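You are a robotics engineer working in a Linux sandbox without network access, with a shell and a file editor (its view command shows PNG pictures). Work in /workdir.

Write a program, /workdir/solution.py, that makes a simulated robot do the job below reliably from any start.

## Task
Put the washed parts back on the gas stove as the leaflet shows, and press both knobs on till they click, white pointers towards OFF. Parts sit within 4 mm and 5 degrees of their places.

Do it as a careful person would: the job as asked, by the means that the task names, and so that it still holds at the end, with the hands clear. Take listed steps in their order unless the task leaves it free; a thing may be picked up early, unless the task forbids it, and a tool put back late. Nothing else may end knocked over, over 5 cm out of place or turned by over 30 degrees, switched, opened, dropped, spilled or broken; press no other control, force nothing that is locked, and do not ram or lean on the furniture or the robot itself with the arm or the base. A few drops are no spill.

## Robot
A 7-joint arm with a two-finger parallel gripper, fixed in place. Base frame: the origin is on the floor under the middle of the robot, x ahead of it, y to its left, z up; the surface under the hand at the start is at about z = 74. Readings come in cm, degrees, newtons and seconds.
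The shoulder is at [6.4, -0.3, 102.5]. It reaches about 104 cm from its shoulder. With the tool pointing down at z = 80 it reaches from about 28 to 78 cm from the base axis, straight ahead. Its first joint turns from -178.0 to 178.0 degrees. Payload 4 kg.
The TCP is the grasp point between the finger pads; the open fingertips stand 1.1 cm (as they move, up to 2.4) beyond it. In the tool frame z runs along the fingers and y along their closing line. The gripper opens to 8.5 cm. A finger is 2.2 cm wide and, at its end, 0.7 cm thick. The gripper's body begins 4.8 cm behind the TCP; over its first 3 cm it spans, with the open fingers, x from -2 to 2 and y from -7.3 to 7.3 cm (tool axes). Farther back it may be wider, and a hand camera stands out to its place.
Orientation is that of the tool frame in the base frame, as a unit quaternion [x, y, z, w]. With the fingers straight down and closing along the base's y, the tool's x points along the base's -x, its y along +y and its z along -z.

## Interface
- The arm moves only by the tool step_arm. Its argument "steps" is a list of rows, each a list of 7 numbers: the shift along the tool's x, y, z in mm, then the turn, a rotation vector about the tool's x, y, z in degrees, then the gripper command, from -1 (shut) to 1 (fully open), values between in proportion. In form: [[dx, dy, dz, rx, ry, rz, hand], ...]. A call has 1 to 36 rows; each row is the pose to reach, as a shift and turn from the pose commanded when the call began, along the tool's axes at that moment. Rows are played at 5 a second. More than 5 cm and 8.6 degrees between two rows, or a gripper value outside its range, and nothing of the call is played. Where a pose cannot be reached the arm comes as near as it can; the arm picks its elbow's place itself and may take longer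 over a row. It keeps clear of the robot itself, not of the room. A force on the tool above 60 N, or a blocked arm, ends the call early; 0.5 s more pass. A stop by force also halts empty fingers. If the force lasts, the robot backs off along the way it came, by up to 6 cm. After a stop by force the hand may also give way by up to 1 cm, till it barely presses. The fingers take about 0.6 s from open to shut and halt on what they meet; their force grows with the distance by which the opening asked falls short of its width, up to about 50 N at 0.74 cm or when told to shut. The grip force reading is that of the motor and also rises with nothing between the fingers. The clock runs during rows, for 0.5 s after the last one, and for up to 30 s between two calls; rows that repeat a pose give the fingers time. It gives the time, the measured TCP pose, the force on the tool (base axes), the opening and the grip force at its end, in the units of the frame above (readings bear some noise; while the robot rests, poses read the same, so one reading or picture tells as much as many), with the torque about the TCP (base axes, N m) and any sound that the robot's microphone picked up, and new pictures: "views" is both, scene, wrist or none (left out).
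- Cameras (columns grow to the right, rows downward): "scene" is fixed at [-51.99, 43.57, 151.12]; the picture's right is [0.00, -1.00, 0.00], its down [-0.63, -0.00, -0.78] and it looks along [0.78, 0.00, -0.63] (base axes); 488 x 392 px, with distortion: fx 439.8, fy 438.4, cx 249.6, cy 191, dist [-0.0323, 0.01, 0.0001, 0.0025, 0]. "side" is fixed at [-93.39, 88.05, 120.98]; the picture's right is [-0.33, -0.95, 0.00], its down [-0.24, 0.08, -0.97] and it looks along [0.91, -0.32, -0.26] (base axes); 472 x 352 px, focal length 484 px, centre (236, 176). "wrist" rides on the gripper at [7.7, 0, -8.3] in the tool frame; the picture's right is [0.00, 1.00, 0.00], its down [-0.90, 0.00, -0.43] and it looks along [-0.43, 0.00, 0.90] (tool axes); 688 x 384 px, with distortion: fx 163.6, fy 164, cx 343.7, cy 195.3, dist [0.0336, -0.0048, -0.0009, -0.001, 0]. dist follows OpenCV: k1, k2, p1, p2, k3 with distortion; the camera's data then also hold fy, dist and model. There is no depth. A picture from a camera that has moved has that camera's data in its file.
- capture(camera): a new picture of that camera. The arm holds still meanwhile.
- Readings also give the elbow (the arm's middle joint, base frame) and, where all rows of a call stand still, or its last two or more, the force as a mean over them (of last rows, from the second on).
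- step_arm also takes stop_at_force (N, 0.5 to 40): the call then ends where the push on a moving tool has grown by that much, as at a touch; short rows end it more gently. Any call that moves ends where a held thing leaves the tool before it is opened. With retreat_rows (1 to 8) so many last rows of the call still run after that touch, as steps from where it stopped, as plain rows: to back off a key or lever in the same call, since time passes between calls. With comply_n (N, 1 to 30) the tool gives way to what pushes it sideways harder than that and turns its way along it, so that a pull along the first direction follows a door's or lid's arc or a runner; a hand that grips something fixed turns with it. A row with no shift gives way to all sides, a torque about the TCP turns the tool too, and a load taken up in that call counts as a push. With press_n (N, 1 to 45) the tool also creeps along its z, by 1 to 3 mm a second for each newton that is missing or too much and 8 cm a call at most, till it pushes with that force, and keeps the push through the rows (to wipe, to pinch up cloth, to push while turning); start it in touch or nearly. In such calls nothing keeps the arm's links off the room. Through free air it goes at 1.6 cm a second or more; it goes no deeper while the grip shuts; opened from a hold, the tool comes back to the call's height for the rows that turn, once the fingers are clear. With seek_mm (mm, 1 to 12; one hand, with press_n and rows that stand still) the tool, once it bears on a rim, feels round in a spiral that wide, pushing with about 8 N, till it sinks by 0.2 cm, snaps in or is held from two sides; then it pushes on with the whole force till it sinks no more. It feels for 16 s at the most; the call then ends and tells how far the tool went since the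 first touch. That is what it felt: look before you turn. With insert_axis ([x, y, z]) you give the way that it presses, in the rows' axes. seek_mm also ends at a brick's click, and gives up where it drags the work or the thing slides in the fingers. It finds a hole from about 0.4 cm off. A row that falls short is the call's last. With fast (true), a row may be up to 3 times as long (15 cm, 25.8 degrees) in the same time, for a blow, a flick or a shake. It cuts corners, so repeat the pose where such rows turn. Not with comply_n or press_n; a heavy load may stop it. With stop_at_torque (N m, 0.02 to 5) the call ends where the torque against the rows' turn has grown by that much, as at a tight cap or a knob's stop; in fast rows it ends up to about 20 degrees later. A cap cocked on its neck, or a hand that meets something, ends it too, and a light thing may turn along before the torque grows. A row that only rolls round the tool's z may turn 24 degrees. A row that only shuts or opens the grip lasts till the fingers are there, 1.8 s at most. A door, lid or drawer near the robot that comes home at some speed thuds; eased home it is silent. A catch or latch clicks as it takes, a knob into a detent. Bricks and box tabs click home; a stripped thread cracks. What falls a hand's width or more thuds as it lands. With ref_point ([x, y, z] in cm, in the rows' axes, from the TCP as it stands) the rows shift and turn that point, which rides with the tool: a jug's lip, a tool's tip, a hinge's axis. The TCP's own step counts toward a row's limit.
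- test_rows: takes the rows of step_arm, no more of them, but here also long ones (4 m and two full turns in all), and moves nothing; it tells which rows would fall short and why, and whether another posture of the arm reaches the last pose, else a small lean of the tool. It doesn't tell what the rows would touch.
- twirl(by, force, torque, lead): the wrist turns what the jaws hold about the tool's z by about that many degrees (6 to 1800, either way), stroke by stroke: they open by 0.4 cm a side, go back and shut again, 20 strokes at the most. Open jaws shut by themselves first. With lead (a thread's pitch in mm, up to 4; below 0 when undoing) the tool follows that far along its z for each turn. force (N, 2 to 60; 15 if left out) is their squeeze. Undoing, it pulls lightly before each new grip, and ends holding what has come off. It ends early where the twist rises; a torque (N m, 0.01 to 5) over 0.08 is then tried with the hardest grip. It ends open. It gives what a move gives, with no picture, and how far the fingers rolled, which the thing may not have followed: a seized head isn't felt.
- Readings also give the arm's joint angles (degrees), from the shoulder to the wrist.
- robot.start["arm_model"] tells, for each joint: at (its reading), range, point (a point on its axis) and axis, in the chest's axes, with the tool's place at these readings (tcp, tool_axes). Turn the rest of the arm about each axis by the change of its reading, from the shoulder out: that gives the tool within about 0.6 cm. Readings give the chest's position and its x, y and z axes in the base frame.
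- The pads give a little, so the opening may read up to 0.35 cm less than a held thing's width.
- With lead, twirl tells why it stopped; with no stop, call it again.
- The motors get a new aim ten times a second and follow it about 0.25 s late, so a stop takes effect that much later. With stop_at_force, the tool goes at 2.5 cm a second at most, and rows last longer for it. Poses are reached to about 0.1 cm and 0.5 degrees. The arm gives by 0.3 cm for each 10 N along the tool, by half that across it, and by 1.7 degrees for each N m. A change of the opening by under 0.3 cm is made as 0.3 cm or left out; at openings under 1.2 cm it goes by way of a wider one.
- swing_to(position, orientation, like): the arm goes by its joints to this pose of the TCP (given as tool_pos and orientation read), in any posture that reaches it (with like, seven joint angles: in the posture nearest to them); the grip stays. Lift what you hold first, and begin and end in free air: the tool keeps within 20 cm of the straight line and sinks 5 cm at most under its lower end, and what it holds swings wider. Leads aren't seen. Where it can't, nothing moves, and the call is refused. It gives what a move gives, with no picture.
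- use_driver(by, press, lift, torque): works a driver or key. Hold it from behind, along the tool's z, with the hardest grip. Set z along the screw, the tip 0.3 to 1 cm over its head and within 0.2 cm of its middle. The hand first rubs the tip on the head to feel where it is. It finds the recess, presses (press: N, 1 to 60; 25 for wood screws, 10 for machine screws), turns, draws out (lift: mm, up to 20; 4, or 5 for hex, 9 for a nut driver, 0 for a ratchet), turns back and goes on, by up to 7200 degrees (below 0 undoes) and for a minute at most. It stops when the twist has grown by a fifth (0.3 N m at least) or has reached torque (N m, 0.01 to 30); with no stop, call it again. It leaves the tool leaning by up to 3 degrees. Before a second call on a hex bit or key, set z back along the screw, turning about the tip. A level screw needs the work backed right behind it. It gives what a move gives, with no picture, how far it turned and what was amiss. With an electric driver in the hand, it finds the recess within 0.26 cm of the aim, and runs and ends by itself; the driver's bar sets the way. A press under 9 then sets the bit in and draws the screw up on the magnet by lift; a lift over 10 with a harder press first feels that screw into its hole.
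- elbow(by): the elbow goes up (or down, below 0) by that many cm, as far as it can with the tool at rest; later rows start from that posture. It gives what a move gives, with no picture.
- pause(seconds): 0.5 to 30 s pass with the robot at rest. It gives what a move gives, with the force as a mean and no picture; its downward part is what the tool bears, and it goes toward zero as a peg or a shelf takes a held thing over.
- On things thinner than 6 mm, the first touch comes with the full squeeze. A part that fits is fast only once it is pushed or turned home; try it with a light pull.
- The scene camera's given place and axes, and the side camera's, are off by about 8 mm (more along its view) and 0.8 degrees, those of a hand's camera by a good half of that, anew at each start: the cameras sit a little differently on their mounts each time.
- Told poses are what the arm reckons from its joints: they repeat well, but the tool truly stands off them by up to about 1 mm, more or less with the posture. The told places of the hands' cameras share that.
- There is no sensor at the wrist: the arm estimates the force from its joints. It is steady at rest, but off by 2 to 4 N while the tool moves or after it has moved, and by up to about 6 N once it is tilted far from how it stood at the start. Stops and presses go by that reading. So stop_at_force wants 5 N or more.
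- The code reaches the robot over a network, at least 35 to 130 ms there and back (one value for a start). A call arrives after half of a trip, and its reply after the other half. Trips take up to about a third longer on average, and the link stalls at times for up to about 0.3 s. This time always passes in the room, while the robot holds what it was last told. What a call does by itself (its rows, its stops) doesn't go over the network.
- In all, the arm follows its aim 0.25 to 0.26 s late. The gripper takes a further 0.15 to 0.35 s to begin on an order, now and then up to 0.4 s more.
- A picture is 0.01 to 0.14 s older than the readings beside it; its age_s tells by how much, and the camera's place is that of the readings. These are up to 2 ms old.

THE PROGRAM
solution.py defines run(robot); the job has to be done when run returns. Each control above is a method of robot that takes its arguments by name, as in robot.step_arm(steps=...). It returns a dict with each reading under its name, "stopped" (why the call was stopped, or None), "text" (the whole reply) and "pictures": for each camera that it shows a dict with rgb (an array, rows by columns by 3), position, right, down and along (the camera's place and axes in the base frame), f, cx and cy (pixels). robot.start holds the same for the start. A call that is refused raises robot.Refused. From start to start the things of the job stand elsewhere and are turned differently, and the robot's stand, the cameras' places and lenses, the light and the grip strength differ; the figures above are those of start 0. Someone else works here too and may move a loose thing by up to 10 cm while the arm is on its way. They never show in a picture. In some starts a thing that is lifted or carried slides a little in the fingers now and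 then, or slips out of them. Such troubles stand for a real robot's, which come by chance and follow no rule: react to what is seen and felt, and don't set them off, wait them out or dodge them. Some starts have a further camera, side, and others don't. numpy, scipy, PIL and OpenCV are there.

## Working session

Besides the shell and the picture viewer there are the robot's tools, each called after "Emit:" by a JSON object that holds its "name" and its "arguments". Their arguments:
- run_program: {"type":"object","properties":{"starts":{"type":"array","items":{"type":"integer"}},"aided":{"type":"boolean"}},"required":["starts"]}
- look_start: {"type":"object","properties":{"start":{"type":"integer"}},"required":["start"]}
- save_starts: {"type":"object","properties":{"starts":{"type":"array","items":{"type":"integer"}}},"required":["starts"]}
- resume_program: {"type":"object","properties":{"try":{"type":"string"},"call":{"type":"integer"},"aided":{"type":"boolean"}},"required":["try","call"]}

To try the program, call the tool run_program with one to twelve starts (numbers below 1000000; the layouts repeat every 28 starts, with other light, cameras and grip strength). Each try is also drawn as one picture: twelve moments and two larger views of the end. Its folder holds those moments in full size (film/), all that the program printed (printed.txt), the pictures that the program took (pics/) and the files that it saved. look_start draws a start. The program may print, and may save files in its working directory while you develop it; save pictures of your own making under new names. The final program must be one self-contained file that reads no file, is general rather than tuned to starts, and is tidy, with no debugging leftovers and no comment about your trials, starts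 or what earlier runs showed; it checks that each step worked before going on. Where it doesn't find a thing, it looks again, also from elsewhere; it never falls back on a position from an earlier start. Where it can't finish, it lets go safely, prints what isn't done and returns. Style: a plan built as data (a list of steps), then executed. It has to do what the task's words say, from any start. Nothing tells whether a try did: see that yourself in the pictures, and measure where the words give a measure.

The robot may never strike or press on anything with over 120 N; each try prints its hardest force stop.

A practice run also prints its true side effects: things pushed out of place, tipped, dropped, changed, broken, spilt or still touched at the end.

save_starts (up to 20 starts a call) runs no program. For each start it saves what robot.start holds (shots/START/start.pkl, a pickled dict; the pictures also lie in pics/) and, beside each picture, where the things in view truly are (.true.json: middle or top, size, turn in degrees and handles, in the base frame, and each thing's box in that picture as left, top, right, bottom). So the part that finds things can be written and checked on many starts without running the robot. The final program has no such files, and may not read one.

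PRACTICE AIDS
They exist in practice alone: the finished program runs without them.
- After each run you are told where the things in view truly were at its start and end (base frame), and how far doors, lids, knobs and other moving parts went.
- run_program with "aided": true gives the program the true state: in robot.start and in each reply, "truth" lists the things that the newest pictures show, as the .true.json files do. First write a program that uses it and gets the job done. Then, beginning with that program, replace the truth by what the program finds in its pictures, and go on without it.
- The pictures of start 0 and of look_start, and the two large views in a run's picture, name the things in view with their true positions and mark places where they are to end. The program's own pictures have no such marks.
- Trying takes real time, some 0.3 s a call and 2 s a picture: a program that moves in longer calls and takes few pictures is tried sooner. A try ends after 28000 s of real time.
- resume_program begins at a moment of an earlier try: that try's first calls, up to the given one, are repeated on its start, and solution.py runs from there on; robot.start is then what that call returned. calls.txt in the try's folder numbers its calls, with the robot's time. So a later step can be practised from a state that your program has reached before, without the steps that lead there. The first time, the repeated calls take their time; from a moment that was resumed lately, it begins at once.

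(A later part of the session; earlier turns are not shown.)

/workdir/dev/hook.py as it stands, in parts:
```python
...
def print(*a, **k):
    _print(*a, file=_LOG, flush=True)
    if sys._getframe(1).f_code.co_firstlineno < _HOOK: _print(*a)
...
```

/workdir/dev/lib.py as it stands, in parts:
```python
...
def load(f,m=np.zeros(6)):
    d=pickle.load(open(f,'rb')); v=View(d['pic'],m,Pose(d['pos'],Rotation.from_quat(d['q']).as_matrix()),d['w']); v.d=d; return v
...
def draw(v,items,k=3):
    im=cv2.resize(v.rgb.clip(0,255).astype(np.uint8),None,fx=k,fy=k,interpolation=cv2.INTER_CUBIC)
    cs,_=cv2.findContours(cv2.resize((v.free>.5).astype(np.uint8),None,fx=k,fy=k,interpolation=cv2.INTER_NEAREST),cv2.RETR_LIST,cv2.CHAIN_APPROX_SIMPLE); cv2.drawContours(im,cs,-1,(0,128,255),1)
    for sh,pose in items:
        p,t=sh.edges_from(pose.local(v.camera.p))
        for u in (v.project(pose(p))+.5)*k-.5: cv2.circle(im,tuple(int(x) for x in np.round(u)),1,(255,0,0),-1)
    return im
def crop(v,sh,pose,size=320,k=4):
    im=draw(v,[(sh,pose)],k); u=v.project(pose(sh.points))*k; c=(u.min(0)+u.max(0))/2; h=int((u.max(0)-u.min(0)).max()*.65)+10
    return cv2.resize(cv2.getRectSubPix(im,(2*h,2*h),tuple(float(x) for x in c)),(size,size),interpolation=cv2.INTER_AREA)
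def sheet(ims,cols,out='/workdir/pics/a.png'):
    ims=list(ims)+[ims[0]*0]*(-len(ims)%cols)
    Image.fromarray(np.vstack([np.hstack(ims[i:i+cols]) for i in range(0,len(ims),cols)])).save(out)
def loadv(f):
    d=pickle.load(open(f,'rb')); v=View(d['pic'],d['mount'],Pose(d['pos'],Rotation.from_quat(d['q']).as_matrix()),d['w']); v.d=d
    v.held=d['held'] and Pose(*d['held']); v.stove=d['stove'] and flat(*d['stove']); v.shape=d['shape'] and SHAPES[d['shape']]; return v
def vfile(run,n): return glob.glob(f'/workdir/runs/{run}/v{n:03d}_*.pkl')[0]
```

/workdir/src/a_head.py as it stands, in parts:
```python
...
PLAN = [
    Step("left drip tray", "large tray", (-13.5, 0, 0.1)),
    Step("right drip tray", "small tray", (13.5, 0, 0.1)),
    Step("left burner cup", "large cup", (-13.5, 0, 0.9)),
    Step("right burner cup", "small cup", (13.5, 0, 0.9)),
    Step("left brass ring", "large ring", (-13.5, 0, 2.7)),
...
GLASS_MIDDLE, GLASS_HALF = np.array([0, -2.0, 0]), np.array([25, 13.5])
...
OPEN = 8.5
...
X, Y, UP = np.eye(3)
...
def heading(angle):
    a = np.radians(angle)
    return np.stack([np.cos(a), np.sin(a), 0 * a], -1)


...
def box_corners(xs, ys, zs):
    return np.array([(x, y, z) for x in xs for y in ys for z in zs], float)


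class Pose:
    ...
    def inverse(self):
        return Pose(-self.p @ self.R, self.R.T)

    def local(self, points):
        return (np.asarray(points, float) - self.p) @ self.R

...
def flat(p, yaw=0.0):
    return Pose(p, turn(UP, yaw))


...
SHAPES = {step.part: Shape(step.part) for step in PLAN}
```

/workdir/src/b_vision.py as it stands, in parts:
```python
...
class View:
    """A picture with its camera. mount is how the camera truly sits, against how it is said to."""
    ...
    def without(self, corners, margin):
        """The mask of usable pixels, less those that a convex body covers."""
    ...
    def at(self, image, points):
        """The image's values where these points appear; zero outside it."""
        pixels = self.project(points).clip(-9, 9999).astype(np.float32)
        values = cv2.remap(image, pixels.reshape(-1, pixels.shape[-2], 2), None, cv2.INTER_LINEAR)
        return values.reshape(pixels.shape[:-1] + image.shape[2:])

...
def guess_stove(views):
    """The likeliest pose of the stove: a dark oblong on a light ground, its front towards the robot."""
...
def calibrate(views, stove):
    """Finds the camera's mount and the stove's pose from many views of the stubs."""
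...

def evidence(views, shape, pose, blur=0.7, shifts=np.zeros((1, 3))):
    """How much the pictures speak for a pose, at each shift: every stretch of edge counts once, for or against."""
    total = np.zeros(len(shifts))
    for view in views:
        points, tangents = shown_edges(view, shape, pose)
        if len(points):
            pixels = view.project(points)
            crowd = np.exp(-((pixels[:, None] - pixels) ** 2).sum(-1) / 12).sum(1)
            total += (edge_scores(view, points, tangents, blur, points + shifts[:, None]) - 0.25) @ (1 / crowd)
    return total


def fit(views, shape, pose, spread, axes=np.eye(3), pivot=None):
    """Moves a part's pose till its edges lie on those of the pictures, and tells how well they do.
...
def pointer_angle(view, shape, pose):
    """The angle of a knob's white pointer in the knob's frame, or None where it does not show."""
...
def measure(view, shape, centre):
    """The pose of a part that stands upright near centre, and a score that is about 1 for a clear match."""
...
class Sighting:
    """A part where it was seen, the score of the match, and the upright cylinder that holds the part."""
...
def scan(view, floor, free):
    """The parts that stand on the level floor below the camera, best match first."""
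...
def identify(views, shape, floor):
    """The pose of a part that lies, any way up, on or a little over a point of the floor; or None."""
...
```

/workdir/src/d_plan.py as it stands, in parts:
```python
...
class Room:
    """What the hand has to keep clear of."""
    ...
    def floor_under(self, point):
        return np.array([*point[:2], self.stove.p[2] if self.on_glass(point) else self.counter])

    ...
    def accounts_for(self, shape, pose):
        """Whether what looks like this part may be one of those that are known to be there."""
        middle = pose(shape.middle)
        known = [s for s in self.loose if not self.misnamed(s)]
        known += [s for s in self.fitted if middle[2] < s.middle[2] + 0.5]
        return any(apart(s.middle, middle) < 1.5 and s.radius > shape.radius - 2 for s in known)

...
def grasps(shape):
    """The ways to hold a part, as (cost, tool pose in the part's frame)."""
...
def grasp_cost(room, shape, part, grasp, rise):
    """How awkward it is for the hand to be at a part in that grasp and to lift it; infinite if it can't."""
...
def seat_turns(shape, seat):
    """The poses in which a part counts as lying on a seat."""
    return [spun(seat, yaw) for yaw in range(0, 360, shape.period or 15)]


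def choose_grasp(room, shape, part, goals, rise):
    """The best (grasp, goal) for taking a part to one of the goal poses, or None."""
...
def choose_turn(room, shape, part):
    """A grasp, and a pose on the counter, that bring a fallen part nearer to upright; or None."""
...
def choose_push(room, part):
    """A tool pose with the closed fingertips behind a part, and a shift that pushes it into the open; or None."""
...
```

Emit:
{"name": "run_program", "arguments": {"starts": [143,150,151,152,153,154,155,156,157,158]}}

```text
start 143: the program ran to its end; ended at 657 s after 418 calls; force stops 0; side effects: none; picture: runs/025_start143/film.png
truly, at the start (base frame, cm): gas stove middle [54.1, 44.4, 78.8], turned -43.0 degrees; large drip tray middle [68.9, 2.9, 74.8], turned 94.0 degrees; large burner cup middle [37.5, 28.7, 75.2], turned -126.0 degrees; large brass burner ring middle [46.7, 12.0, 74.9], turned -135.0 degrees; large burner cap middle [19.4, 44.0, 74.8], turned -57.0 degrees; large pan support middle [27.0, 76.8, 77.4], turned -94.0 degrees; small drip tray middle [14.4, 55.0, 74.8], turned 43.0 degrees; small burner cup middle [42.5, 18.7, 75.2], turned 38.0 degrees; small brass burner ring middle [30.8, 36.3, 74.9], turned 132.0 degrees; small burner cap middle [51.7, 4.9, 74.8], turned -56.0 degrees; small pan support middle [86.8, 21.0, 77.4], turned -25.0 degrees; stove knob middle [8.7, 64.7, 75.1], turned -103.0 degrees; stove knob middle [78.0, -10.8, 75.1], turned 0.0 degrees
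truly, at the end (base frame, cm): gas stove middle [54.1, 44.4, 78.8], turned -43.0 degrees; large drip tray middle [44.8, 54.2, 82.6], turned 157.0 degrees; large burner cup middle [44.8, 54.3, 83.8], turned -122.0 degrees; large brass burner ring middle [44.8, 54.2, 85.3], turned -103.0 degrees; large burner cap middle [44.8, 54.2, 86.3], turned -70.0 degrees; large pan support middle [44.8, 54.3, 85.2], turned -133.0 degrees; small drip tray middle [64.6, 35.9, 82.6], turned 15.0 degrees; small burner cup middle [64.6, 35.9, 83.8], turned 82.0 degrees; small brass burner ring middle [64.7, 35.9, 85.3], turned 105.0 degrees; small burner cap middle [64.6, 36.0, 86.3], turned -39.0 degrees; small pan support middle [64.6, 36.0, 85.2], turned 48.0 degrees; stove knob middle [43.6, 39.2, 83.0], turned -44.0 degrees; stove knob middle [49.7, 33.5, 83.0], turned -42.0 degrees
left burner cup: it is no longer where it was seen
All parts are back on the stove.

start 150: the program ran to its end; ended at 621 s after 409 calls; force stops 0; side effects: none; picture: runs/025_start150/film.png
truly, at the start (base frame, cm): gas stove middle [53.7, 39.3, 78.8], turned -45.0 degrees; large drip tray middle [57.6, -1.8, 74.8], turned 52.0 degrees; large burner cup middle [34.9, 29.3, 75.2], turned -134.0 degrees; large brass burner ring middle [44.1, 12.1, 74.9], turned -40.0 degrees; large burner cap middle [19.9, 35.1, 74.8], turned 81.0 degrees; large pan support middle [28.0, 68.2, 77.4], turned 65.0 degrees; small drip tray middle [15.4, 51.6, 74.8], turned -45.0 degrees; small burner cup middle [35.4, 15.2, 75.2], turned -58.0 degrees; small brass burner ring middle [28.5, 20.8, 74.9], turned -47.0 degrees; small burner cap middle [68.5, -10.1, 74.8], turned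 110.0 degrees; small pan support middle [83.1, 13.8, 77.4], turned -44.0 degrees; stove knob middle [3.1, 67.2, 75.1], turned -169.0 degrees; stove knob middle [83.0, -4.0, 75.1], turned -89.0 degrees
truly, at the end (base frame, cm): gas stove middle [53.7, 39.3, 78.8], turned -45.0 degrees; large drip tray middle [44.8, 49.5, 82.6], turned 80.0 degrees; large burner cup middle [44.7, 49.5, 83.8], turned -135.0 degrees; large brass burner ring middle [44.8, 49.5, 85.3], turned -10.0 degrees; large burner cap middle [44.8, 49.5, 86.3], turned 66.0 degrees; large pan support middle [44.7, 49.5, 85.2], turned 45.0 degrees; small drip tray middle [63.9, 30.5, 82.6], turned -74.0 degrees; small burner cup middle [64.0, 30.5, 83.8], turned -57.0 degrees; small brass burner ring middle [64.0, 30.4, 85.3], turned -62.0 degrees; small burner cap middle [64.1, 30.4, 86.3], turned 141.0 degrees; small pan support middle [64.0, 30.4, 85.2], turned -45.0 degrees; stove knob middle [43.0, 34.4, 83.0], turned -44.0 degrees; stove knob middle [49.0, 28.5, 83.0], turned -45.0 degrees
All parts are back on the stove.

start 151: the program ran to its end; ended at 658 s after 424 calls; force stops 0; side effects: none; picture: runs/025_start151/film.png
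truly, at the start (base frame, cm): gas stove middle [50.6, 50.8, 78.8], turned -46.0 degrees; large drip tray middle [65.0, 13.2, 74.8], turned 113.0 degrees; large burner cup middle [29.1, 34.2, 75.2], turned 126.0 degrees; large brass burner ring middle [41.3, 24.6, 74.9], turned 127.0 degrees; large burner cap middle [-0.3, 73.3, 74.8], turned -31.0 degrees; large pan support middle [27.7, 82.2, 77.4], turned -67.0 degrees; small drip tray middle [11.8, 60.0, 74.8], turned -46.0 degrees; small burner cup middle [33.7, 28.4, 75.2], turned 130.0 degrees; small brass burner ring middle [25.9, 43.6, 74.9], turned -174.0 degrees; small burner cap middle [49.2, 17.7, 74.8], turned 45.0 degrees; small pan support middle [79.8, 25.2, 77.4], turned -43.0 degrees; stove knob middle [8.1, 81.3, 75.1], turned 85.0 degrees; stove knob middle [74.9, -1.4, 75.1], turned 42.0 degrees
truly, at the end (base frame, cm): gas stove middle [50.6, 50.8, 78.8], turned -46.0 degrees; large drip tray middle [41.9, 61.1, 82.6], turned 143.0 degrees; large burner cup middle [42.0, 61.2, 83.8], turned -160.0 degrees; large brass burner ring middle [41.9, 61.2, 85.3], turned -144.0 degrees; large burner cap middle [41.9, 61.2, 86.3], turned -62.0 degrees; large pan support middle [42.0, 61.2, 85.2], turned -136.0 degrees; small drip tray middle [60.5, 41.6, 82.6], turned -93.0 degrees; small burner cup middle [60.6, 41.7, 83.8], turned 113.0 degrees; small brass burner ring middle [60.6, 41.7, 85.3], turned 154.0 degrees; small burner cap middle [60.6, 41.7, 86.3], turned 59.0 degrees; small pan support middle [60.7, 41.6, 85.2], turned -47.0 degrees; stove knob middle [39.8, 46.3, 83.0], turned -46.0 degrees; stove knob middle [45.6, 40.2, 83.0], turned -46.0 degrees
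right drip tray: it is no longer where it was seen
All parts are back on the stove.

start 152: the program ran to its end; ended at 606 s after 401 calls; force stops 0; side effects: none; picture: runs/025_start152/film.png
truly, at the start (base frame, cm): gas stove middle [46.6, 47.3, 78.8], turned -51.0 degrees; large drip tray middle [57.4, 7.2, 74.8], turned -52.0 degrees; large burner cup middle [26.9, 32.4, 75.2], turned -45.0 degrees; large brass burner ring middle [38.1, 21.0, 74.9], turned -38.0 degrees; large burner cap middle [13.2, 48.0, 74.8], turned -35.0 degrees; large pan support middle [23.8, 85.5, 77.4], turned 87.0 degrees; small drip tray middle [2.4, 69.8, 74.8], turned -123.0 degrees; small burner cup middle [32.6, 27.2, 75.2], turned -44.0 degrees; small brass burner ring middle [20.7, 41.4, 74.9], turned 148.0 degrees; small burner cap middle [45.4, 14.8, 74.8], turned -108.0 degrees; small pan support middle [84.4, 26.6, 77.4], turned 32.0 degrees; stove knob middle [16.0, 63.4, 75.1], turned 55.0 degrees; stove knob middle [78.4, 7.7, 75.1], turned 137.0 degrees
truly, at the end (base frame, cm): gas stove middle [46.6, 47.3, 78.8], turned -51.0 degrees; large drip tray middle [38.9, 58.4, 82.6], turned -12.0 degrees; large burner cup middle [38.9, 58.5, 83.8], turned -51.0 degrees; large brass burner ring middle [38.9, 58.5, 85.3], turned -14.0 degrees; large burner cap middle [39.0, 58.4, 86.3], turned -57.0 degrees; large pan support middle [38.7, 58.4, 85.2], turned 39.0 degrees; small drip tray middle [55.7, 37.5, 82.6], turned -175.0 degrees; small burner cup middle [55.8, 37.4, 83.8], turned -80.0 degrees; small brass burner ring middle [55.8, 37.4, 85.3], turned 111.0 degrees; small burner cap middle [55.9, 37.5, 86.3], turned -83.0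 degrees; small pan support middle [55.8, 37.5, 85.2], turned 39.0 degrees; stove knob middle [35.5, 43.7, 83.0], turned -51.0 degrees; stove knob middle [40.7, 37.2, 83.0], turned -52.0 degrees
All parts are back on the stove.

start 153: the program ran to its end; ended at 743 s after 446 calls; force stops 0; side effects: none; picture: runs/025_start153/film.png
truly, at the start (base frame, cm): gas stove middle [65.0, 4.0, 78.8], turned -94.0 degrees; large drip tray middle [40.0, -34.2, 74.8], turned 145.0 degrees; large burner cup middle [38.6, 9.6, 75.2], turned -92.0 degrees; large brass burner ring middle [42.5, -7.4, 74.9], turned -91.0 degrees; large burner cap middle [38.1, 30.8, 74.8], turned -97.0 degrees; large pan support middle [64.6, 46.4, 77.4], turned -3.0 degrees; small drip tray middle [40.9, 44.5, 74.8], turned -8.0 degrees; small burner cup middle [34.4, 1.3, 75.2], turned -17.0 degrees; small brass burner ring middle [36.9, 19.3, 74.9], turned 121.0 degrees; small burner cap middle [43.2, -16.2, 74.8], turned 51.0 degrees; small pan support middle [66.8, -41.4, 77.4], turned -15.0 degrees; stove knob middle [52.2, 60.7, 75.1], turned -26.0 degrees; stove knob middle [53.6, -46.3, 75.1], turned -2.0 degrees
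truly, at the end (base frame, cm): gas stove middle [65.0, 4.0, 78.8], turned -94.0 degrees; large drip tray middle [66.9, 17.6, 82.6], turned -179.0 degrees; large burner cup middle [66.9, 17.4, 83.8], turned -96.0 degrees; large brass burner ring middle [66.8, 17.4, 85.3], turned -65.0 degrees; large burner cap middle [66.9, 17.5, 86.3], turned -130.0 degrees; large pan support middle [66.9, 17.5, 85.2], turned -3.0 degrees; small drip tray middle [65.2, -9.5, 82.6], turned -72.0 degrees; small burner cup middle [65.1, -9.5, 83.8], turned -20.0 degrees; small brass burner ring middle [65.0, -9.5, 85.3], turned 87.0 degrees; small burner cap middle [65.1, -9.6, 86.3], turned 62.0 degrees; small pan support middle [65.1, -9.6, 85.2], turned -4.0 degrees; stove knob middle [54.4, 8.9, 83.0], turned -94.0 degrees; stove knob middle [53.8, 0.5, 83.0], turned -93.0 degrees
right drip tray: it is no longer where it was seen
left burner cap: it slipped out of the fingers
All parts are back on the stove.

start 154: the program ran to its end; ended at 642 s after 407 calls; force stops 0; side effects: none; picture: runs/025_start154/film.png
truly, at the start (base frame, cm): gas stove middle [44.8, 41.2, 78.8], turned -45.0 degrees; large drip tray middle [57.8, 3.8, 74.8], turned -44.0 degrees; large burner cup middle [27.2, 28.2, 75.2], turned 148.0 degrees; large brass burner ring middle [38.2, 13.1, 74.9], turned -50.0 degrees; large burner cap middle [16.6, 42.1, 74.8], turned -47.0 degrees; large pan support middle [29.8, 78.2, 77.4], turned 61.0 degrees; small drip tray middle [4.7, 51.6, 74.8], turned -33.0 degrees; small burner cup middle [30.7, 18.6, 75.2], turned -56.0 degrees; small brass burner ring middle [22.0, 34.6, 74.9], turned -47.0 degrees; small burner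 cap middle [66.8, -11.8, 74.8], turned -91.0 degrees; small pan support middle [74.5, 20.3, 77.4], turned -122.0 degrees; stove knob middle [16.5, 62.4, 75.1], turned -2.0 degrees; stove knob middle [48.0, 10.0, 75.1], turned 61.0 degrees
truly, at the end (base frame, cm): gas stove middle [44.8, 41.3, 78.8], turned -45.0 degrees; large drip tray middle [35.9, 51.4, 82.6], turned 2.0 degrees; large burner cup middle [35.8, 51.4, 83.8], turned 133.0 degrees; large brass burner ring middle [35.9, 51.4, 85.3], turned -5.0 degrees; large burner cap middle [35.9, 51.4, 86.3], turned -46.0 degrees; large pan support middle [35.8, 51.5, 85.2], turned 45.0 degrees; small drip tray middle [55.2, 32.4, 82.6], turned -108.0 degrees; small burner cup middle [55.1, 32.5, 83.8], turned -56.0 degrees; small brass burner ring middle [55.1, 32.5, 85.3], turned -77.0 degrees; small burner cap middle [55.2, 32.5, 86.3], turned -45.0 degrees; small pan support middle [55.1, 32.4, 85.2], turned -134.0 degrees; stove knob middle [40.1, 30.5, 83.0], turned -45.0 degrees; stove knob middle [34.2, 36.4, 83.0], turned -44.0 degrees
All parts are back on the stove.

start 155: the program ran to its end; ended at 648 s after 417 calls; force stops 0; side effects: none; picture: runs/025_start155/film.png
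truly, at the start (base frame, cm): gas stove middle [48.2, 54.1, 78.8], turned -45.0 degrees; large drip tray middle [56.3, 9.0, 74.8], turned 148.0 degrees; large burner cup middle [27.2, 38.6, 75.2], turned 50.0 degrees; large brass burner ring middle [46.3, 27.0, 74.9], turned -49.0 degrees; large burner cap middle [14.4, 51.1, 74.8], turned -48.0 degrees; large pan support middle [26.1, 85.1, 77.4], turned -27.0 degrees; small drip tray middle [11.1, 66.4, 74.8], turned -107.0 degrees; small burner cup middle [38.1, 31.5, 75.2], turned 63.0 degrees; small brass burner ring middle [24.7, 47.5, 74.9], turned -130.0 degrees; small burner cap middle [43.9, 17.5, 74.8], turned -76.0 degrees; small pan support middle [71.1, 27.2, 77.4], turned -45.0 degrees; stove knob middle [8.5, 81.5, 75.1], turned 125.0 degrees; stove knob middle [76.4, 14.3, 75.1], turned 90.0 degrees
truly, at the end (base frame, cm): gas stove middle [48.2, 54.1, 78.8], turned -45.0 degrees; large drip tray middle [39.3, 64.1, 82.6], turned 164.0 degrees; large burner cup middle [39.2, 64.3, 83.8], turned 96.0 degrees; large brass burner ring middle [39.2, 64.4, 85.3], turned -49.0 degrees; large burner cap middle [39.2, 64.3, 86.3], turned -62.0 degrees; large pan support middle [39.2, 64.3, 85.2], turned -45.0 degrees; small drip tray middle [58.5, 45.3, 82.6], turned -151.0 degrees; small burner cup middle [58.5, 45.3, 83.8], turned 63.0 degrees; small brass burner ring middle [58.4, 45.3, 85.3], turned -157.0 degrees; small burner cap middle [58.4, 45.2, 86.3], turned 31.0 degrees; small pan support middle [58.5, 45.1, 85.2], turned -45.0 degrees; stove knob middle [37.5, 49.3, 83.0], turned -44.0 degrees; stove knob middle [43.5, 43.4, 83.0], turned -42.0 degrees
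right brass ring: it is no longer where it was seen
All parts are back on the stove.

start 156: the program ran to its end; ended at 674 s after 410 calls; force stops 0; side effects: none; picture: runs/025_start156/film.png
truly, at the start (base frame, cm): gas stove middle [52.4, 51.5, 78.8], turned -45.0 degrees; large drip tray middle [54.1, 16.4, 74.8], turned -44.0 degrees; large burner cup middle [13.5, 53.7, 75.2], turned -47.0 degrees; large brass burner ring middle [43.1, 25.2, 74.9], turned 150.0 degrees; large burner cap middle [21.1, 45.9, 74.8], turned 157.0 degrees; large pan support middle [22.3, 71.0, 77.4], turned -48.0 degrees; small drip tray middle [7.3, 81.1, 74.8], turned -129.0 degrees; small burner cup middle [33.6, 29.1, 75.2], turned -45.0 degrees; small brass burner ring middle [31.9, 39.1, 74.9], turned 79.0 degrees; small burner cap middle [66.6, 23.5, 74.8], turned -16.0 degrees; small pan support middle [83.9, 14.5, 77.4], turned -26.0 degrees; stove knob middle [2.0, 63.2, 75.1], turned 56.0 degrees; stove knob middle [66.0, 12.0, 75.1], turned -2.0 degrees
truly, at the end (base frame, cm): gas stove middle [52.4, 51.5, 78.8], turned -45.0 degrees; large drip tray middle [43.6, 61.6, 82.6], turned -30.0 degrees; large burner cup middle [43.5, 61.7, 83.8], turned -62.0 degrees; large brass burner ring middle [43.4, 61.7, 85.3], turned -135.0 degrees; large burner cap middle [43.4, 61.7, 86.3], turned 112.0 degrees; large pan support middle [43.5, 61.6, 85.2], turned -45.0 degrees; small drip tray middle [62.7, 42.9, 82.6], turned 142.0 degrees; small burner cup middle [62.7, 42.7, 83.8], turned 46.0 degrees; small brass burner ring middle [62.7, 42.7, 85.3], turned 95.0 degrees; small burner cap middle [62.7, 42.7, 86.3], turned 44.0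 degrees; small pan support middle [62.7, 42.7, 85.2], turned 45.0 degrees; stove knob middle [47.7, 40.8, 83.0], turned -45.0 degrees; stove knob middle [41.7, 46.7, 83.0], turned -44.0 degrees
left drip tray: it is no longer where it was seen
All parts are back on the stove.

start 157: the program ran to its end; ended at 903 s after 522 calls; force stops 0; side effects: none; picture: runs/025_start157/film.png
truly, at the start (base frame, cm): gas stove middle [58.0, 43.0, 78.8], turned -48.0 degrees; large drip tray middle [66.9, 3.3, 74.8], turned -48.0 degrees; large burner cup middle [37.6, 28.9, 75.2], turned -40.0 degrees; large brass burner ring middle [48.9, 18.5, 74.9], turned -141.0 degrees; large burner cap middle [26.4, 57.8, 74.8], turned -55.0 degrees; large pan support middle [41.3, 84.5, 77.4], turned -170.0 degrees; small drip tray middle [16.3, 51.3, 74.8], turned -133.0 degrees; small burner cup middle [41.2, 22.2, 75.2], turned 134.0 degrees; small brass burner ring middle [31.9, 37.9, 74.9], turned 68.0 degrees; small burner cap middle [56.9, 12.6, 74.8], turned 174.0 degrees; small pan support middle [89.1, 10.6, 77.4], turned 108.0 degrees; stove knob middle [11.8, 65.2, 75.1], turned -97.0 degrees; stove knob middle [73.8, 15.3, 75.1], turned 96.0 degrees
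truly, at the end (base frame, cm): gas stove middle [58.0, 43.0, 78.8], turned -48.0 degrees; large drip tray middle [49.7, 53.6, 82.6], turned -21.0 degrees; large burner cup middle [49.6, 53.8, 83.8], turned -44.0 degrees; large brass burner ring middle [49.7, 53.7, 85.3], turned -115.0 degrees; large burner cap middle [49.6, 53.6, 86.3], turned -103.0 degrees; large pan support middle [49.6, 53.7, 85.2], turned 132.0 degrees; small drip tray middle [67.7, 33.7, 82.6], turned -149.0 degrees; small burner cup middle [67.7, 33.7, 83.8], turned 119.0 degrees; small brass burner ring middle [67.7, 33.6, 85.3], turned -10.0 degrees; small burner cap middle [67.7, 33.7, 86.3], turned 45.0 degrees; small pan support middle [67.8, 33.7, 85.2], turned 132.0 degrees; stove knob middle [47.1, 38.8, 83.0], turned -48.0 degrees; stove knob middle [73.8, 15.3, 75.1], turned 96.0 degrees
right burner cup: it is no longer where it was seen
right burner cap: it slipped out of the fingers
right burner cap: it slipped out of the fingers
Stopped: the knob lies where the fingers cannot get at it. Not done: right knob.

start 158: the program ran to its end; ended at 620 s after 405 calls; force stops 0; side effects: none; picture: runs/025_start158/film.png
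truly, at the start (base frame, cm): gas stove middle [61.9, -0.8, 78.8], turned -91.0 degrees; large drip tray middle [44.2, -35.1, 74.8], turned -93.0 degrees; large burner cup middle [40.3, 29.8, 75.2], turned -165.0 degrees; large brass burner ring middle [38.2, 0.2, 74.9], turned 44.0 degrees; large burner cap middle [41.5, 10.9, 74.8], turned 1.0 degrees; large pan support middle [78.3, 38.1, 77.4], turned 33.0 degrees; small drip tray middle [37.6, 47.1, 74.8], turned 9.0 degrees; small burner cup middle [41.6, 21.2, 75.2], turned 177.0 degrees; small brass burner ring middle [33.2, 12.5, 74.9], turned -177.0 degrees; small burner cap middle [33.1, -22.2, 74.8], turned 37.0 degrees; small pan support middle [66.4, -45.4, 77.4], turned -165.0 degrees; stove knob middle [56.5, 44.9, 75.1], turned 99.0 degrees; stove knob middle [42.1, -49.2, 75.1], turned 92.0 degrees
truly, at the end (base frame, cm): gas stove middle [61.9, -0.8, 78.8], turned -91.0 degrees; large drip tray middle [63.1, 12.7, 82.6], turned -49.0 degrees; large burner cup middle [63.2, 12.7, 83.8], turned 163.0 degrees; large brass burner ring middle [63.1, 12.8, 85.3], turned 58.0 degrees; large burner cap middle [63.2, 12.7, 86.3], turned 0.0 degrees; large pan support middle [63.2, 12.6, 85.2], turned -1.0 degrees; small drip tray middle [62.5, -14.4, 82.6], turned -67.0 degrees; small burner cup middle [62.5, -14.3, 83.8], turned 131.0 degrees; small brass burner ring middle [62.5, -14.3, 85.3], turned 153.0 degrees; small burner cap middle [62.5, -14.3, 86.3], turned 67.0 degrees; small pan support middle [62.5, -14.3, 85.2], turned -91.0 degrees; stove knob middle [51.1, 3.7, 83.0], turned -90.0 degrees; stove knob middle [50.9, -4.7, 83.0], turned -92.0 degrees
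All parts are back on the stove.
```

View /workdir/runs/025_start157/film.png

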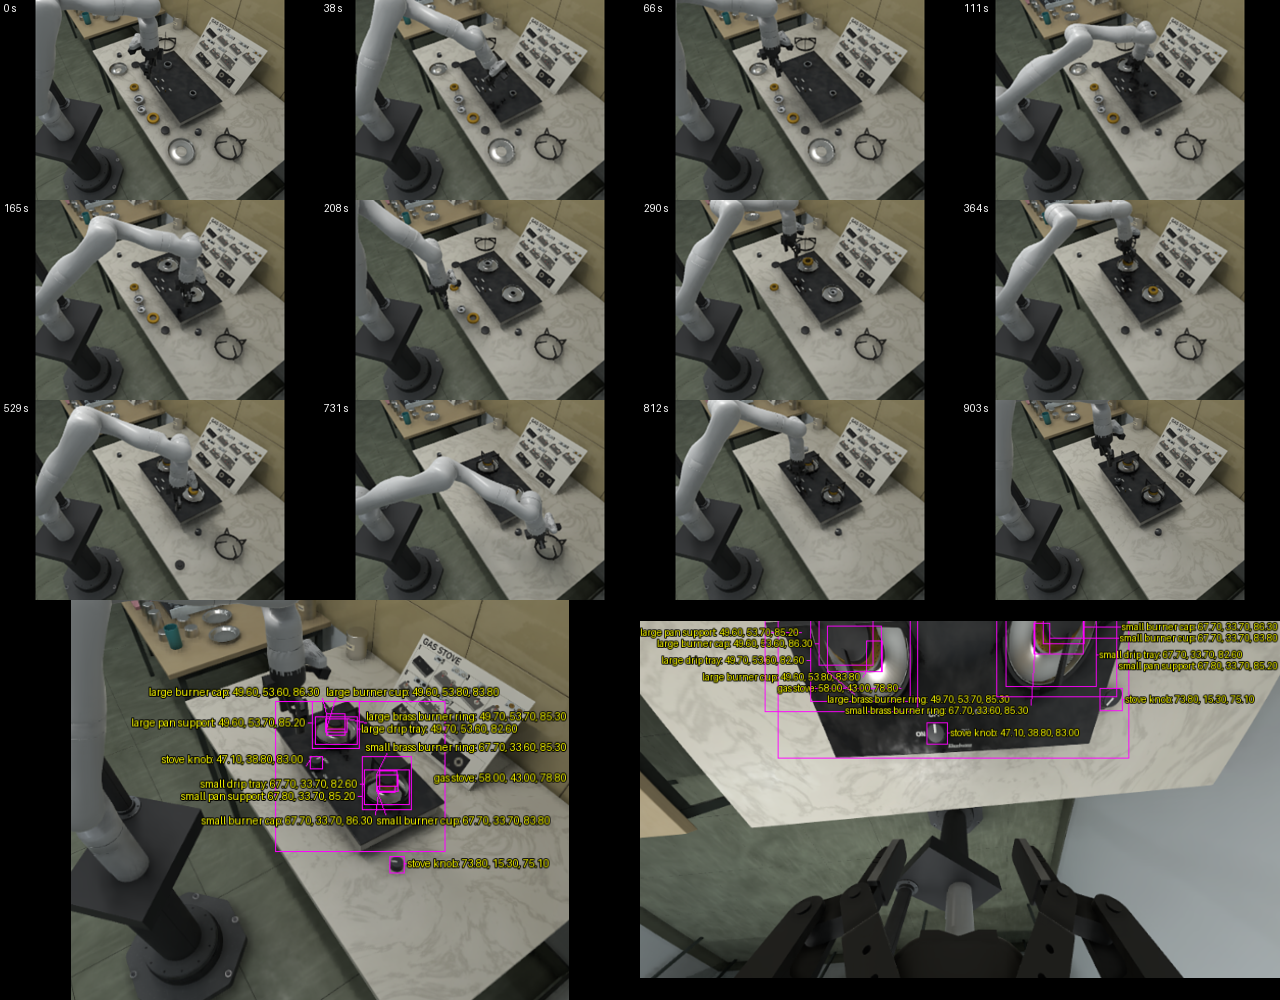

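```bash
cd /workdir; tail -22 runs/025_start157/calls.txt; ls runs/025_start157/pics | tail -12; ls runs/025_start157/pics | wc -l; cat > /tmp/t33.py <<'EOF'
exec(open('/workdir/dev/lib.py').read())
st=flat([58.0,43.0,81.75],-48)*Pose([0,.93,0]); room=Room(st)
room.fitted=[Sighting(SHAPES[s.part], st*flat(s.seat,90)) for s in PLAN[:11]]
sh=SHAPES['knob']; seat=st*flat(PLAN[11].seat,90)
for dy in (-10,-5,0,5,10):
    part=flat([73.8,15.3,74],96+90+dy); room.loose=[Sighting(sh,part)]
    c=choose_grasp(room,sh,part,seat_turns(sh,seat),3.5)
    print(dy,st.local(part.p),c and ((part*c[0]).tilt,grasp_cost(room,sh,part,c[0],2.5),grasp_cost(room,sh,c[1],c[0],3.5)))
print(sum(grasp_cost(room,sh,part,g,2.5)<1e9 for _,g in grasps(sh)), sum(grasp_cost(room,sh,seat,g,3.5)<1e9 for _,g in grasps(sh)),len(grasps(sh)))
print(choose_turn(room,sh,part), choose_push(room,Sighting(sh,part)))
EOF
python3 /tmp/t33.py
```

```text
501 843.2 s capture
502 847.0 s step_arm
503 847.1 s capture
504 854.6 s step_arm
505 854.7 s capture
506 857.1 s step_arm
507 857.2 s capture
508 859.6 s step_arm
509 859.6 s capture
510 881.3 s step_arm
511 881.3 s capture
512 883.3 s step_arm
513 883.4 s capture
514 885.4 s step_arm
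515 885.4 s capture
516 892.0 s step_arm
517 892.0 s capture
518 893.8 s step_arm
519 893.9 s capture
520 895.7 s step_arm
521 895.8 s capture
522 903.0 s step_arm
562_wrist.json
562_wrist.png
564_wrist.json
564_wrist.png
566_wrist.json
566_wrist.png
568_wrist.json
568_wrist.png
570_wrist.json
570_wrist.png
572_wrist.json
572_wrist.png
298
-10 [31.16 -7.72 -7.75] (np.float64(180.0), np.float64(0.5732338040384094), np.float64(0.4391461921852515))
-5 [31.16 -7.72 -7.75] (np.float64(180.0), np.float64(0.5064706421414338), np.float64(0.5678981211222616))
0 [31.16 -7.72 -7.75] (np.float64(180.0), np.float64(0.5732338040384097), np.float64(0.5678981211222616))
5 [31.16 -7.72 -7.75] (np.float64(179.99999829245272), np.float64(0.6441291973403442), np.float64(0.5678981211222616))
10 [31.16 -7.72 -7.75] (np.float64(179.99999879258172), np.float64(0.5732338040384097), np.float64(0.7131789756791064))
93 227 288
None None
```

```bash
cd /workdir; cat runs/025_start157/pics/572_wrist.json; echo; ls runs/025_start157/pics | grep png | tr '\n' ' ' | sed 's/_wrist.png//g'; echo; grep capture runs/025_start157/calls.txt | awk '{printf "%s:%s ", $1, $2} END {print ""; print NR}' | cut -c 1000-; cat runs/023_start115/pics/$(ls runs/023_start115/pics | grep json | sed -n 5p)
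```

```text
{"position": [50.69, 53.52, 100.56], "right": [0.768, -0.6404, -0.0041], "down": [-0.5776, -0.6955, 0.4273], "along": [-0.2765, -0.3259, -0.9041], "f": 163.6, "cx": 343.7, "cy": 195.3, "fy": 164.0, "dist": [0.0336, -0.0048, -0.0009, -0.001, 0], "model": "radial", "age_s": 0.019}
000_scene.png 000_side.png 000 004 007 009 012 014 017 019 022 024 027 029 032 034 037 039 042 044 047 050 052 055 058 067 070 081 083 085 088 090 098 101 111 113 115 118 120 132 134 144 146 148 151 153 157 159 161 172 175 182 184 187 189 191 198 200 209 211 213 215 217 228 230 240 242 244 248 250 260 263 272 274 276 278 281 291 297 300 302 305 307 309 311 322 329 331 333 336 338 340 342 352 359 361 363 365 368 370 372 382 390 393 396 399 401 404 406 416 418 428 430 432 434 436 446 449 457 459 462 465 467 478 480 490 493 496 498 501 511 513 537 539 541 543 545 548 551 553 555 558 560 562 564 566 568 570 572 
:643.8 373:649.0 382:661.4 384:663.2 386:665.1 388:670.4 390:675.9 400:687.2 402:693.5 410:707.4 412:709.3 415:712.0 418:717.9 420:722.2 430:733.4 432:739.2 442:753.8 445:756.5 448:759.2 450:764.8 452:770.5 462:781.7 464:789.2 487:820.0 489:821.9 491:823.7 493:828.1 495:831.7 498:837.1 501:843.2 503:847.1 505:854.7 507:857.2 509:859.6 511:881.3 513:883.4 515:885.4 517:892.0 519:893.9 521:895.8 

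{"position": [39.26, 48.66, 99.46], "right": [-0.0907, 0.9615, 0.2594], "down": [0.7908, -0.0888, 0.6057], "along": [0.6053, 0.26, -0.7523], "f": 163.6, "cx": 343.7, "cy": 195.3, "fy": 164.0, "dist": [0.0336, -0.0048, -0.0009, -0.001, 0], "model": "radial", "age_s": 0.046}
```

```bash
cd /workdir; cat >> dev/lib.py <<'EOF'
import json
def replay(run):
    v0=loadv(vfile('023_start115',16)); rel=v0.said.inverse()*v0.tool
    fs=sorted(glob.glob(f'/workdir/runs/{run}/pics/*_wrist.png'))[1:]
    def mk(f,mount=np.zeros(6),stove=None,w=OPEN):
        pic=json.load(open(f[:-3]+'json')); pic['rgb']=np.array(Image.open(f).convert('RGB'))
        return View(pic,mount,View(pic).said*rel,w,stove)
    st=guess_stove([mk(fs[0])]); mount,stove=calibrate([mk(f) for f in fs[1:15]],st)
    return (lambda n,w=OPEN: mk(f'/workdir/runs/{run}/pics/{n:03d}_wrist.png',mount,stove,w)),Room(stove)
def rescan(v,room):
    return scan(v,room.counter,v.without(room.stove(GLASS_MIDDLE + box_corners((-25, 25), (-13.5, 13.5), (0, -7))), 1))
EOF
cat > /tmp/t34.py <<'EOF'
exec(open('/workdir/dev/lib.py').read())
V,room=replay('025_start157'); print(room.stove.p,room.stove.yaw); ims=[]
for n in (39,42,44,47,50,543,545,548,551,553,555,558,560,562,564,566,568,570,572):
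    v=V(n); f=rescan(v,room); print(n,room.stove.local(v.camera.p),[(s.shape.name,round(float(s.score),2),room.stove.local(s.middle)[:2].round().tolist()) for s in f])
    if n in (543,545,548,551,553,555): ims.append(draw(v,[(s.shape,s.pose) for s in f],2)[:600,200:1176])
sheet(ims,2)
EOF
python3 /tmp/t34.py
```

```text
[58.67 43.72 81.79] -47.9326747578178
39 [ 9.18 -7.52 17.57] [('knob', 1.09, [31.0, -8.0]), ('small cap', 0.83, [22.0, -22.0])]
42 [-40.16   2.7   28.56] [('small tray', 1.26, [-34.0, -26.0]), ('large support', 1.08, [-42.0, 15.0]), ('large cap', 1.0, [-32.0, -14.0]), ('small ring', 0.92, [-14.0, -24.0])]
44 [-42.3  -13.47  28.29] [('small tray', 1.12, [-34.0, -26.0]), ('small ring', 1.08, [-14.0, -24.0]), ('large cap', 1.02, [-32.0, -14.0]), ('knob', 1.01, [-47.0, -20.0])]
47 [  0.06 -17.23  28.44] [('small tray', 1.24, [-34.0, -26.0]), ('large ring', 1.19, [12.0, -24.0]), ('large cup', 1.01, [-3.0, -26.0]), ('large tray', 1.01, [35.0, -21.0]), ('small cap', 1.0, [22.0, -22.0]), ('large cap', 0.97, [-32.0, -14.0]), ('small cup', 0.96, [4.0, -27.0]), ('small ring', 0.71, [-14.0, -24.0])]
50 [ 42.51 -13.56  28.19] [('large tray', 1.09, [35.0, -21.0]), ('small support', 1.08, [45.0, 1.0]), ('small cap', 0.99, [22.0, -22.0]), ('knob', 0.91, [31.0, -8.0]), ('large ring', 0.75, [13.0, -24.0])]
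543 [-40.27   2.64  28.29] []
545 [-42.17 -13.44  28.22] []
548 [  0.18 -17.29  28.23] [('knob', 1.18, [31.0, -8.0])]
551 [ 42.46 -13.33  28.23] [('knob', 0.93, [31.0, -8.0])]
553 [40.38  2.58 28.47] []
555 [-50.49  -2.88  18.05] []
558 [-43.85   9.37  18.37] []
560 [-29.93   7.99  20.08] []
562 [-22.85   3.73  18.85] []
564 [-16.09   9.93  20.87] []
566 [-7.81  6.33 18.72] []
568 [-27.3   -2.5   16.74] []
570 [-21.17   4.34  18.73] []
572 [-12.61   1.32  18.78] []
```

View /workdir/pics/a.png

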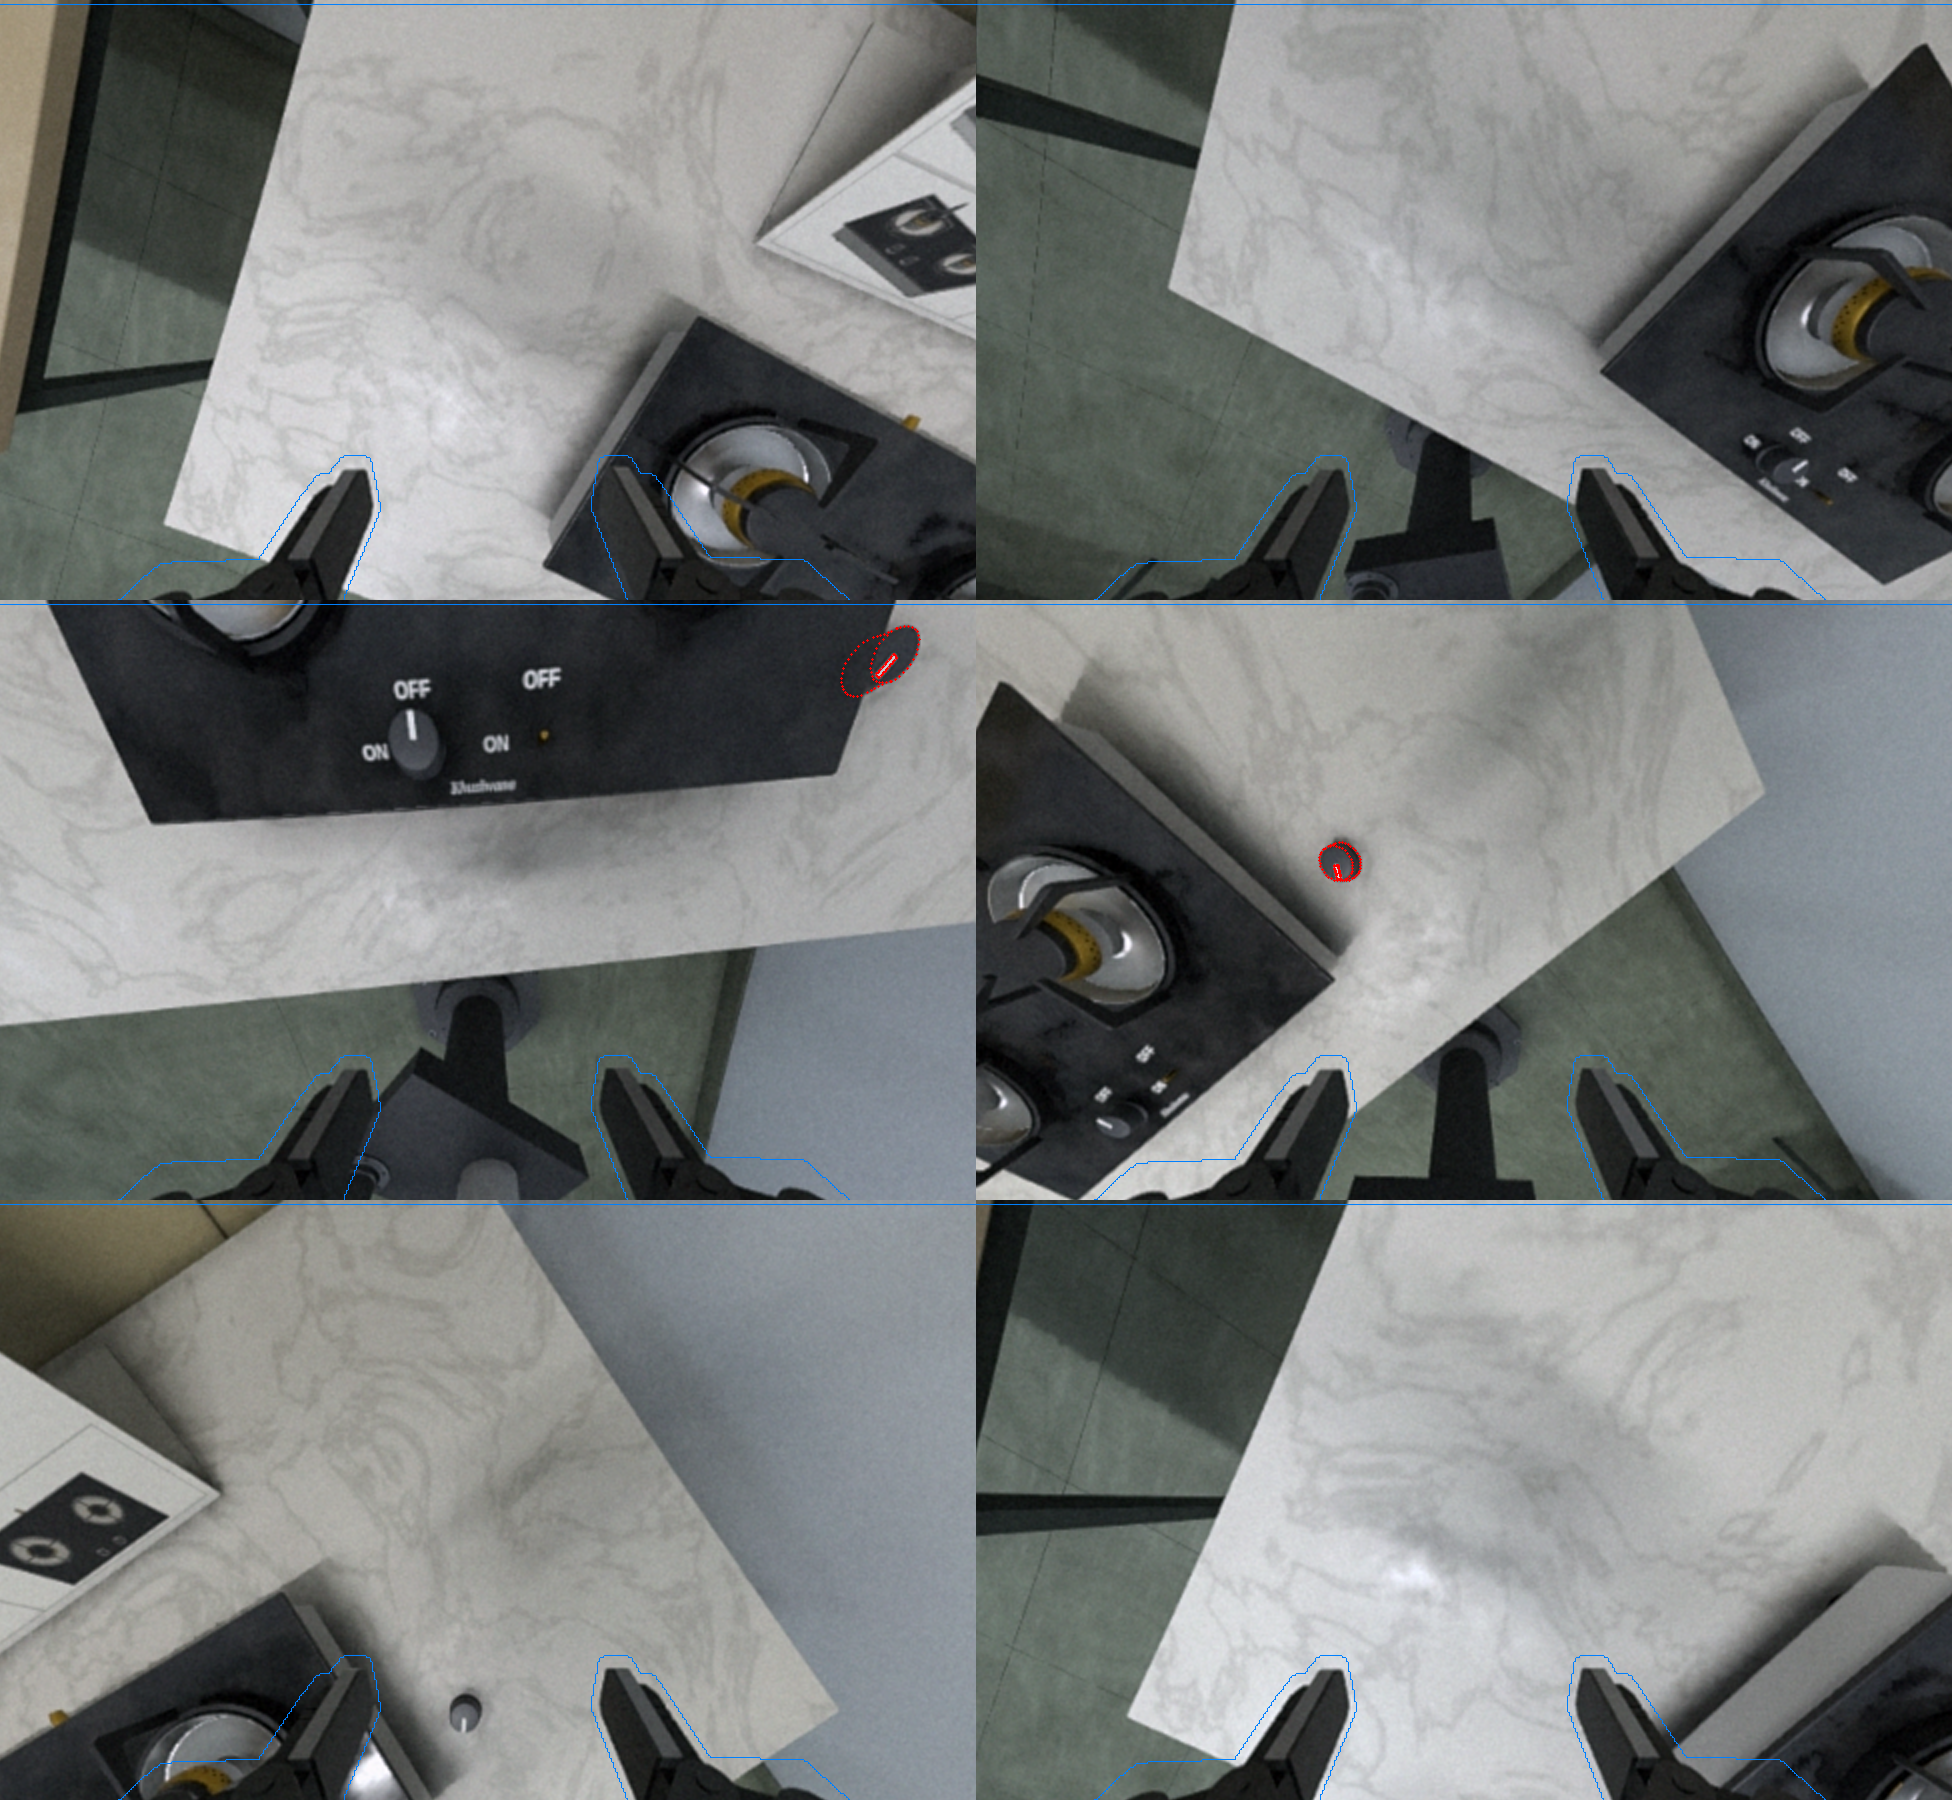

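```bash
cd /workdir; cat > /tmp/t35.py <<'EOF'
exec(open('/workdir/dev/lib.py').read())
V,room=replay('025_start157'); sh=SHAPES['knob']; st=room.stove
room.fitted=[Sighting(SHAPES[s.part], st*flat(s.seat,90)) for s in PLAN[:11]]
old=rescan(V(551),room)[0]; ims=[]
for n in (52,553,551):
    v=V(n); print(n,'measure',measure(v,sh,old.pose.p)[1],'pointer',pointer_angle(v,sh,old.pose),'evidence',evidence([v],sh,old.pose,1.2),evidence([v],sh,old.pose,.7),'gone',evidence([v],sh,old.pose+3*X,1.2))
    top=v.at(v.grey,old.pose(1.0*heading(np.arange(0,360,10))+2.2*UP)); out=v.at(v.grey,old.pose(2.6*heading(np.arange(0,360,10))+2.2*UP)); print('  shade',top.mean()/out.mean())
    ims.append(crop(v,sh,old.pose))
for ns in ((562,564,566),(568,570,572)):
    vs=[V(n) for n in ns]; c=vs[0].camera.p; 
    # the looked-at floor point
    mid=(vs[0].camera.p+vs[2].camera.p)/2; floor=room.floor_under(mid); print(st.local(floor))
    p=identify(vs,sh,floor)
    if p is not None:
        print('found',st.local(p(sh.middle)),p.tilt,fit(vs,sh,p,(.01,)*6)[1],evidence(vs,sh,p),room.accounts_for(sh,p)); ims+=[crop(v,sh,p) for v in vs]
sheet(ims,3)
EOF
python3 /tmp/t35.py
```

```text
52 measure 0.8966637421082041 pointer -6.572722936741222 evidence [2.91] [3.] gone [-2.53]
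  shade 0.7586701
553 measure 0.8995926708207104 pointer 3.6540925046165604 evidence [2.99] [3.01] gone [-2.48]
  shade 0.7532472
551 measure 0.9337253982756429 pointer -0.08038027116016697 evidence [4.02] [3.96] gone [-3.45]
  shade 0.585614
[-15.33   5.03   0.  ]
[-19.95  -0.59   0.  ]
found [-19.62  -1.95   6.05] 123.3483743077282 0.35679242599520916 [0.98] False
```

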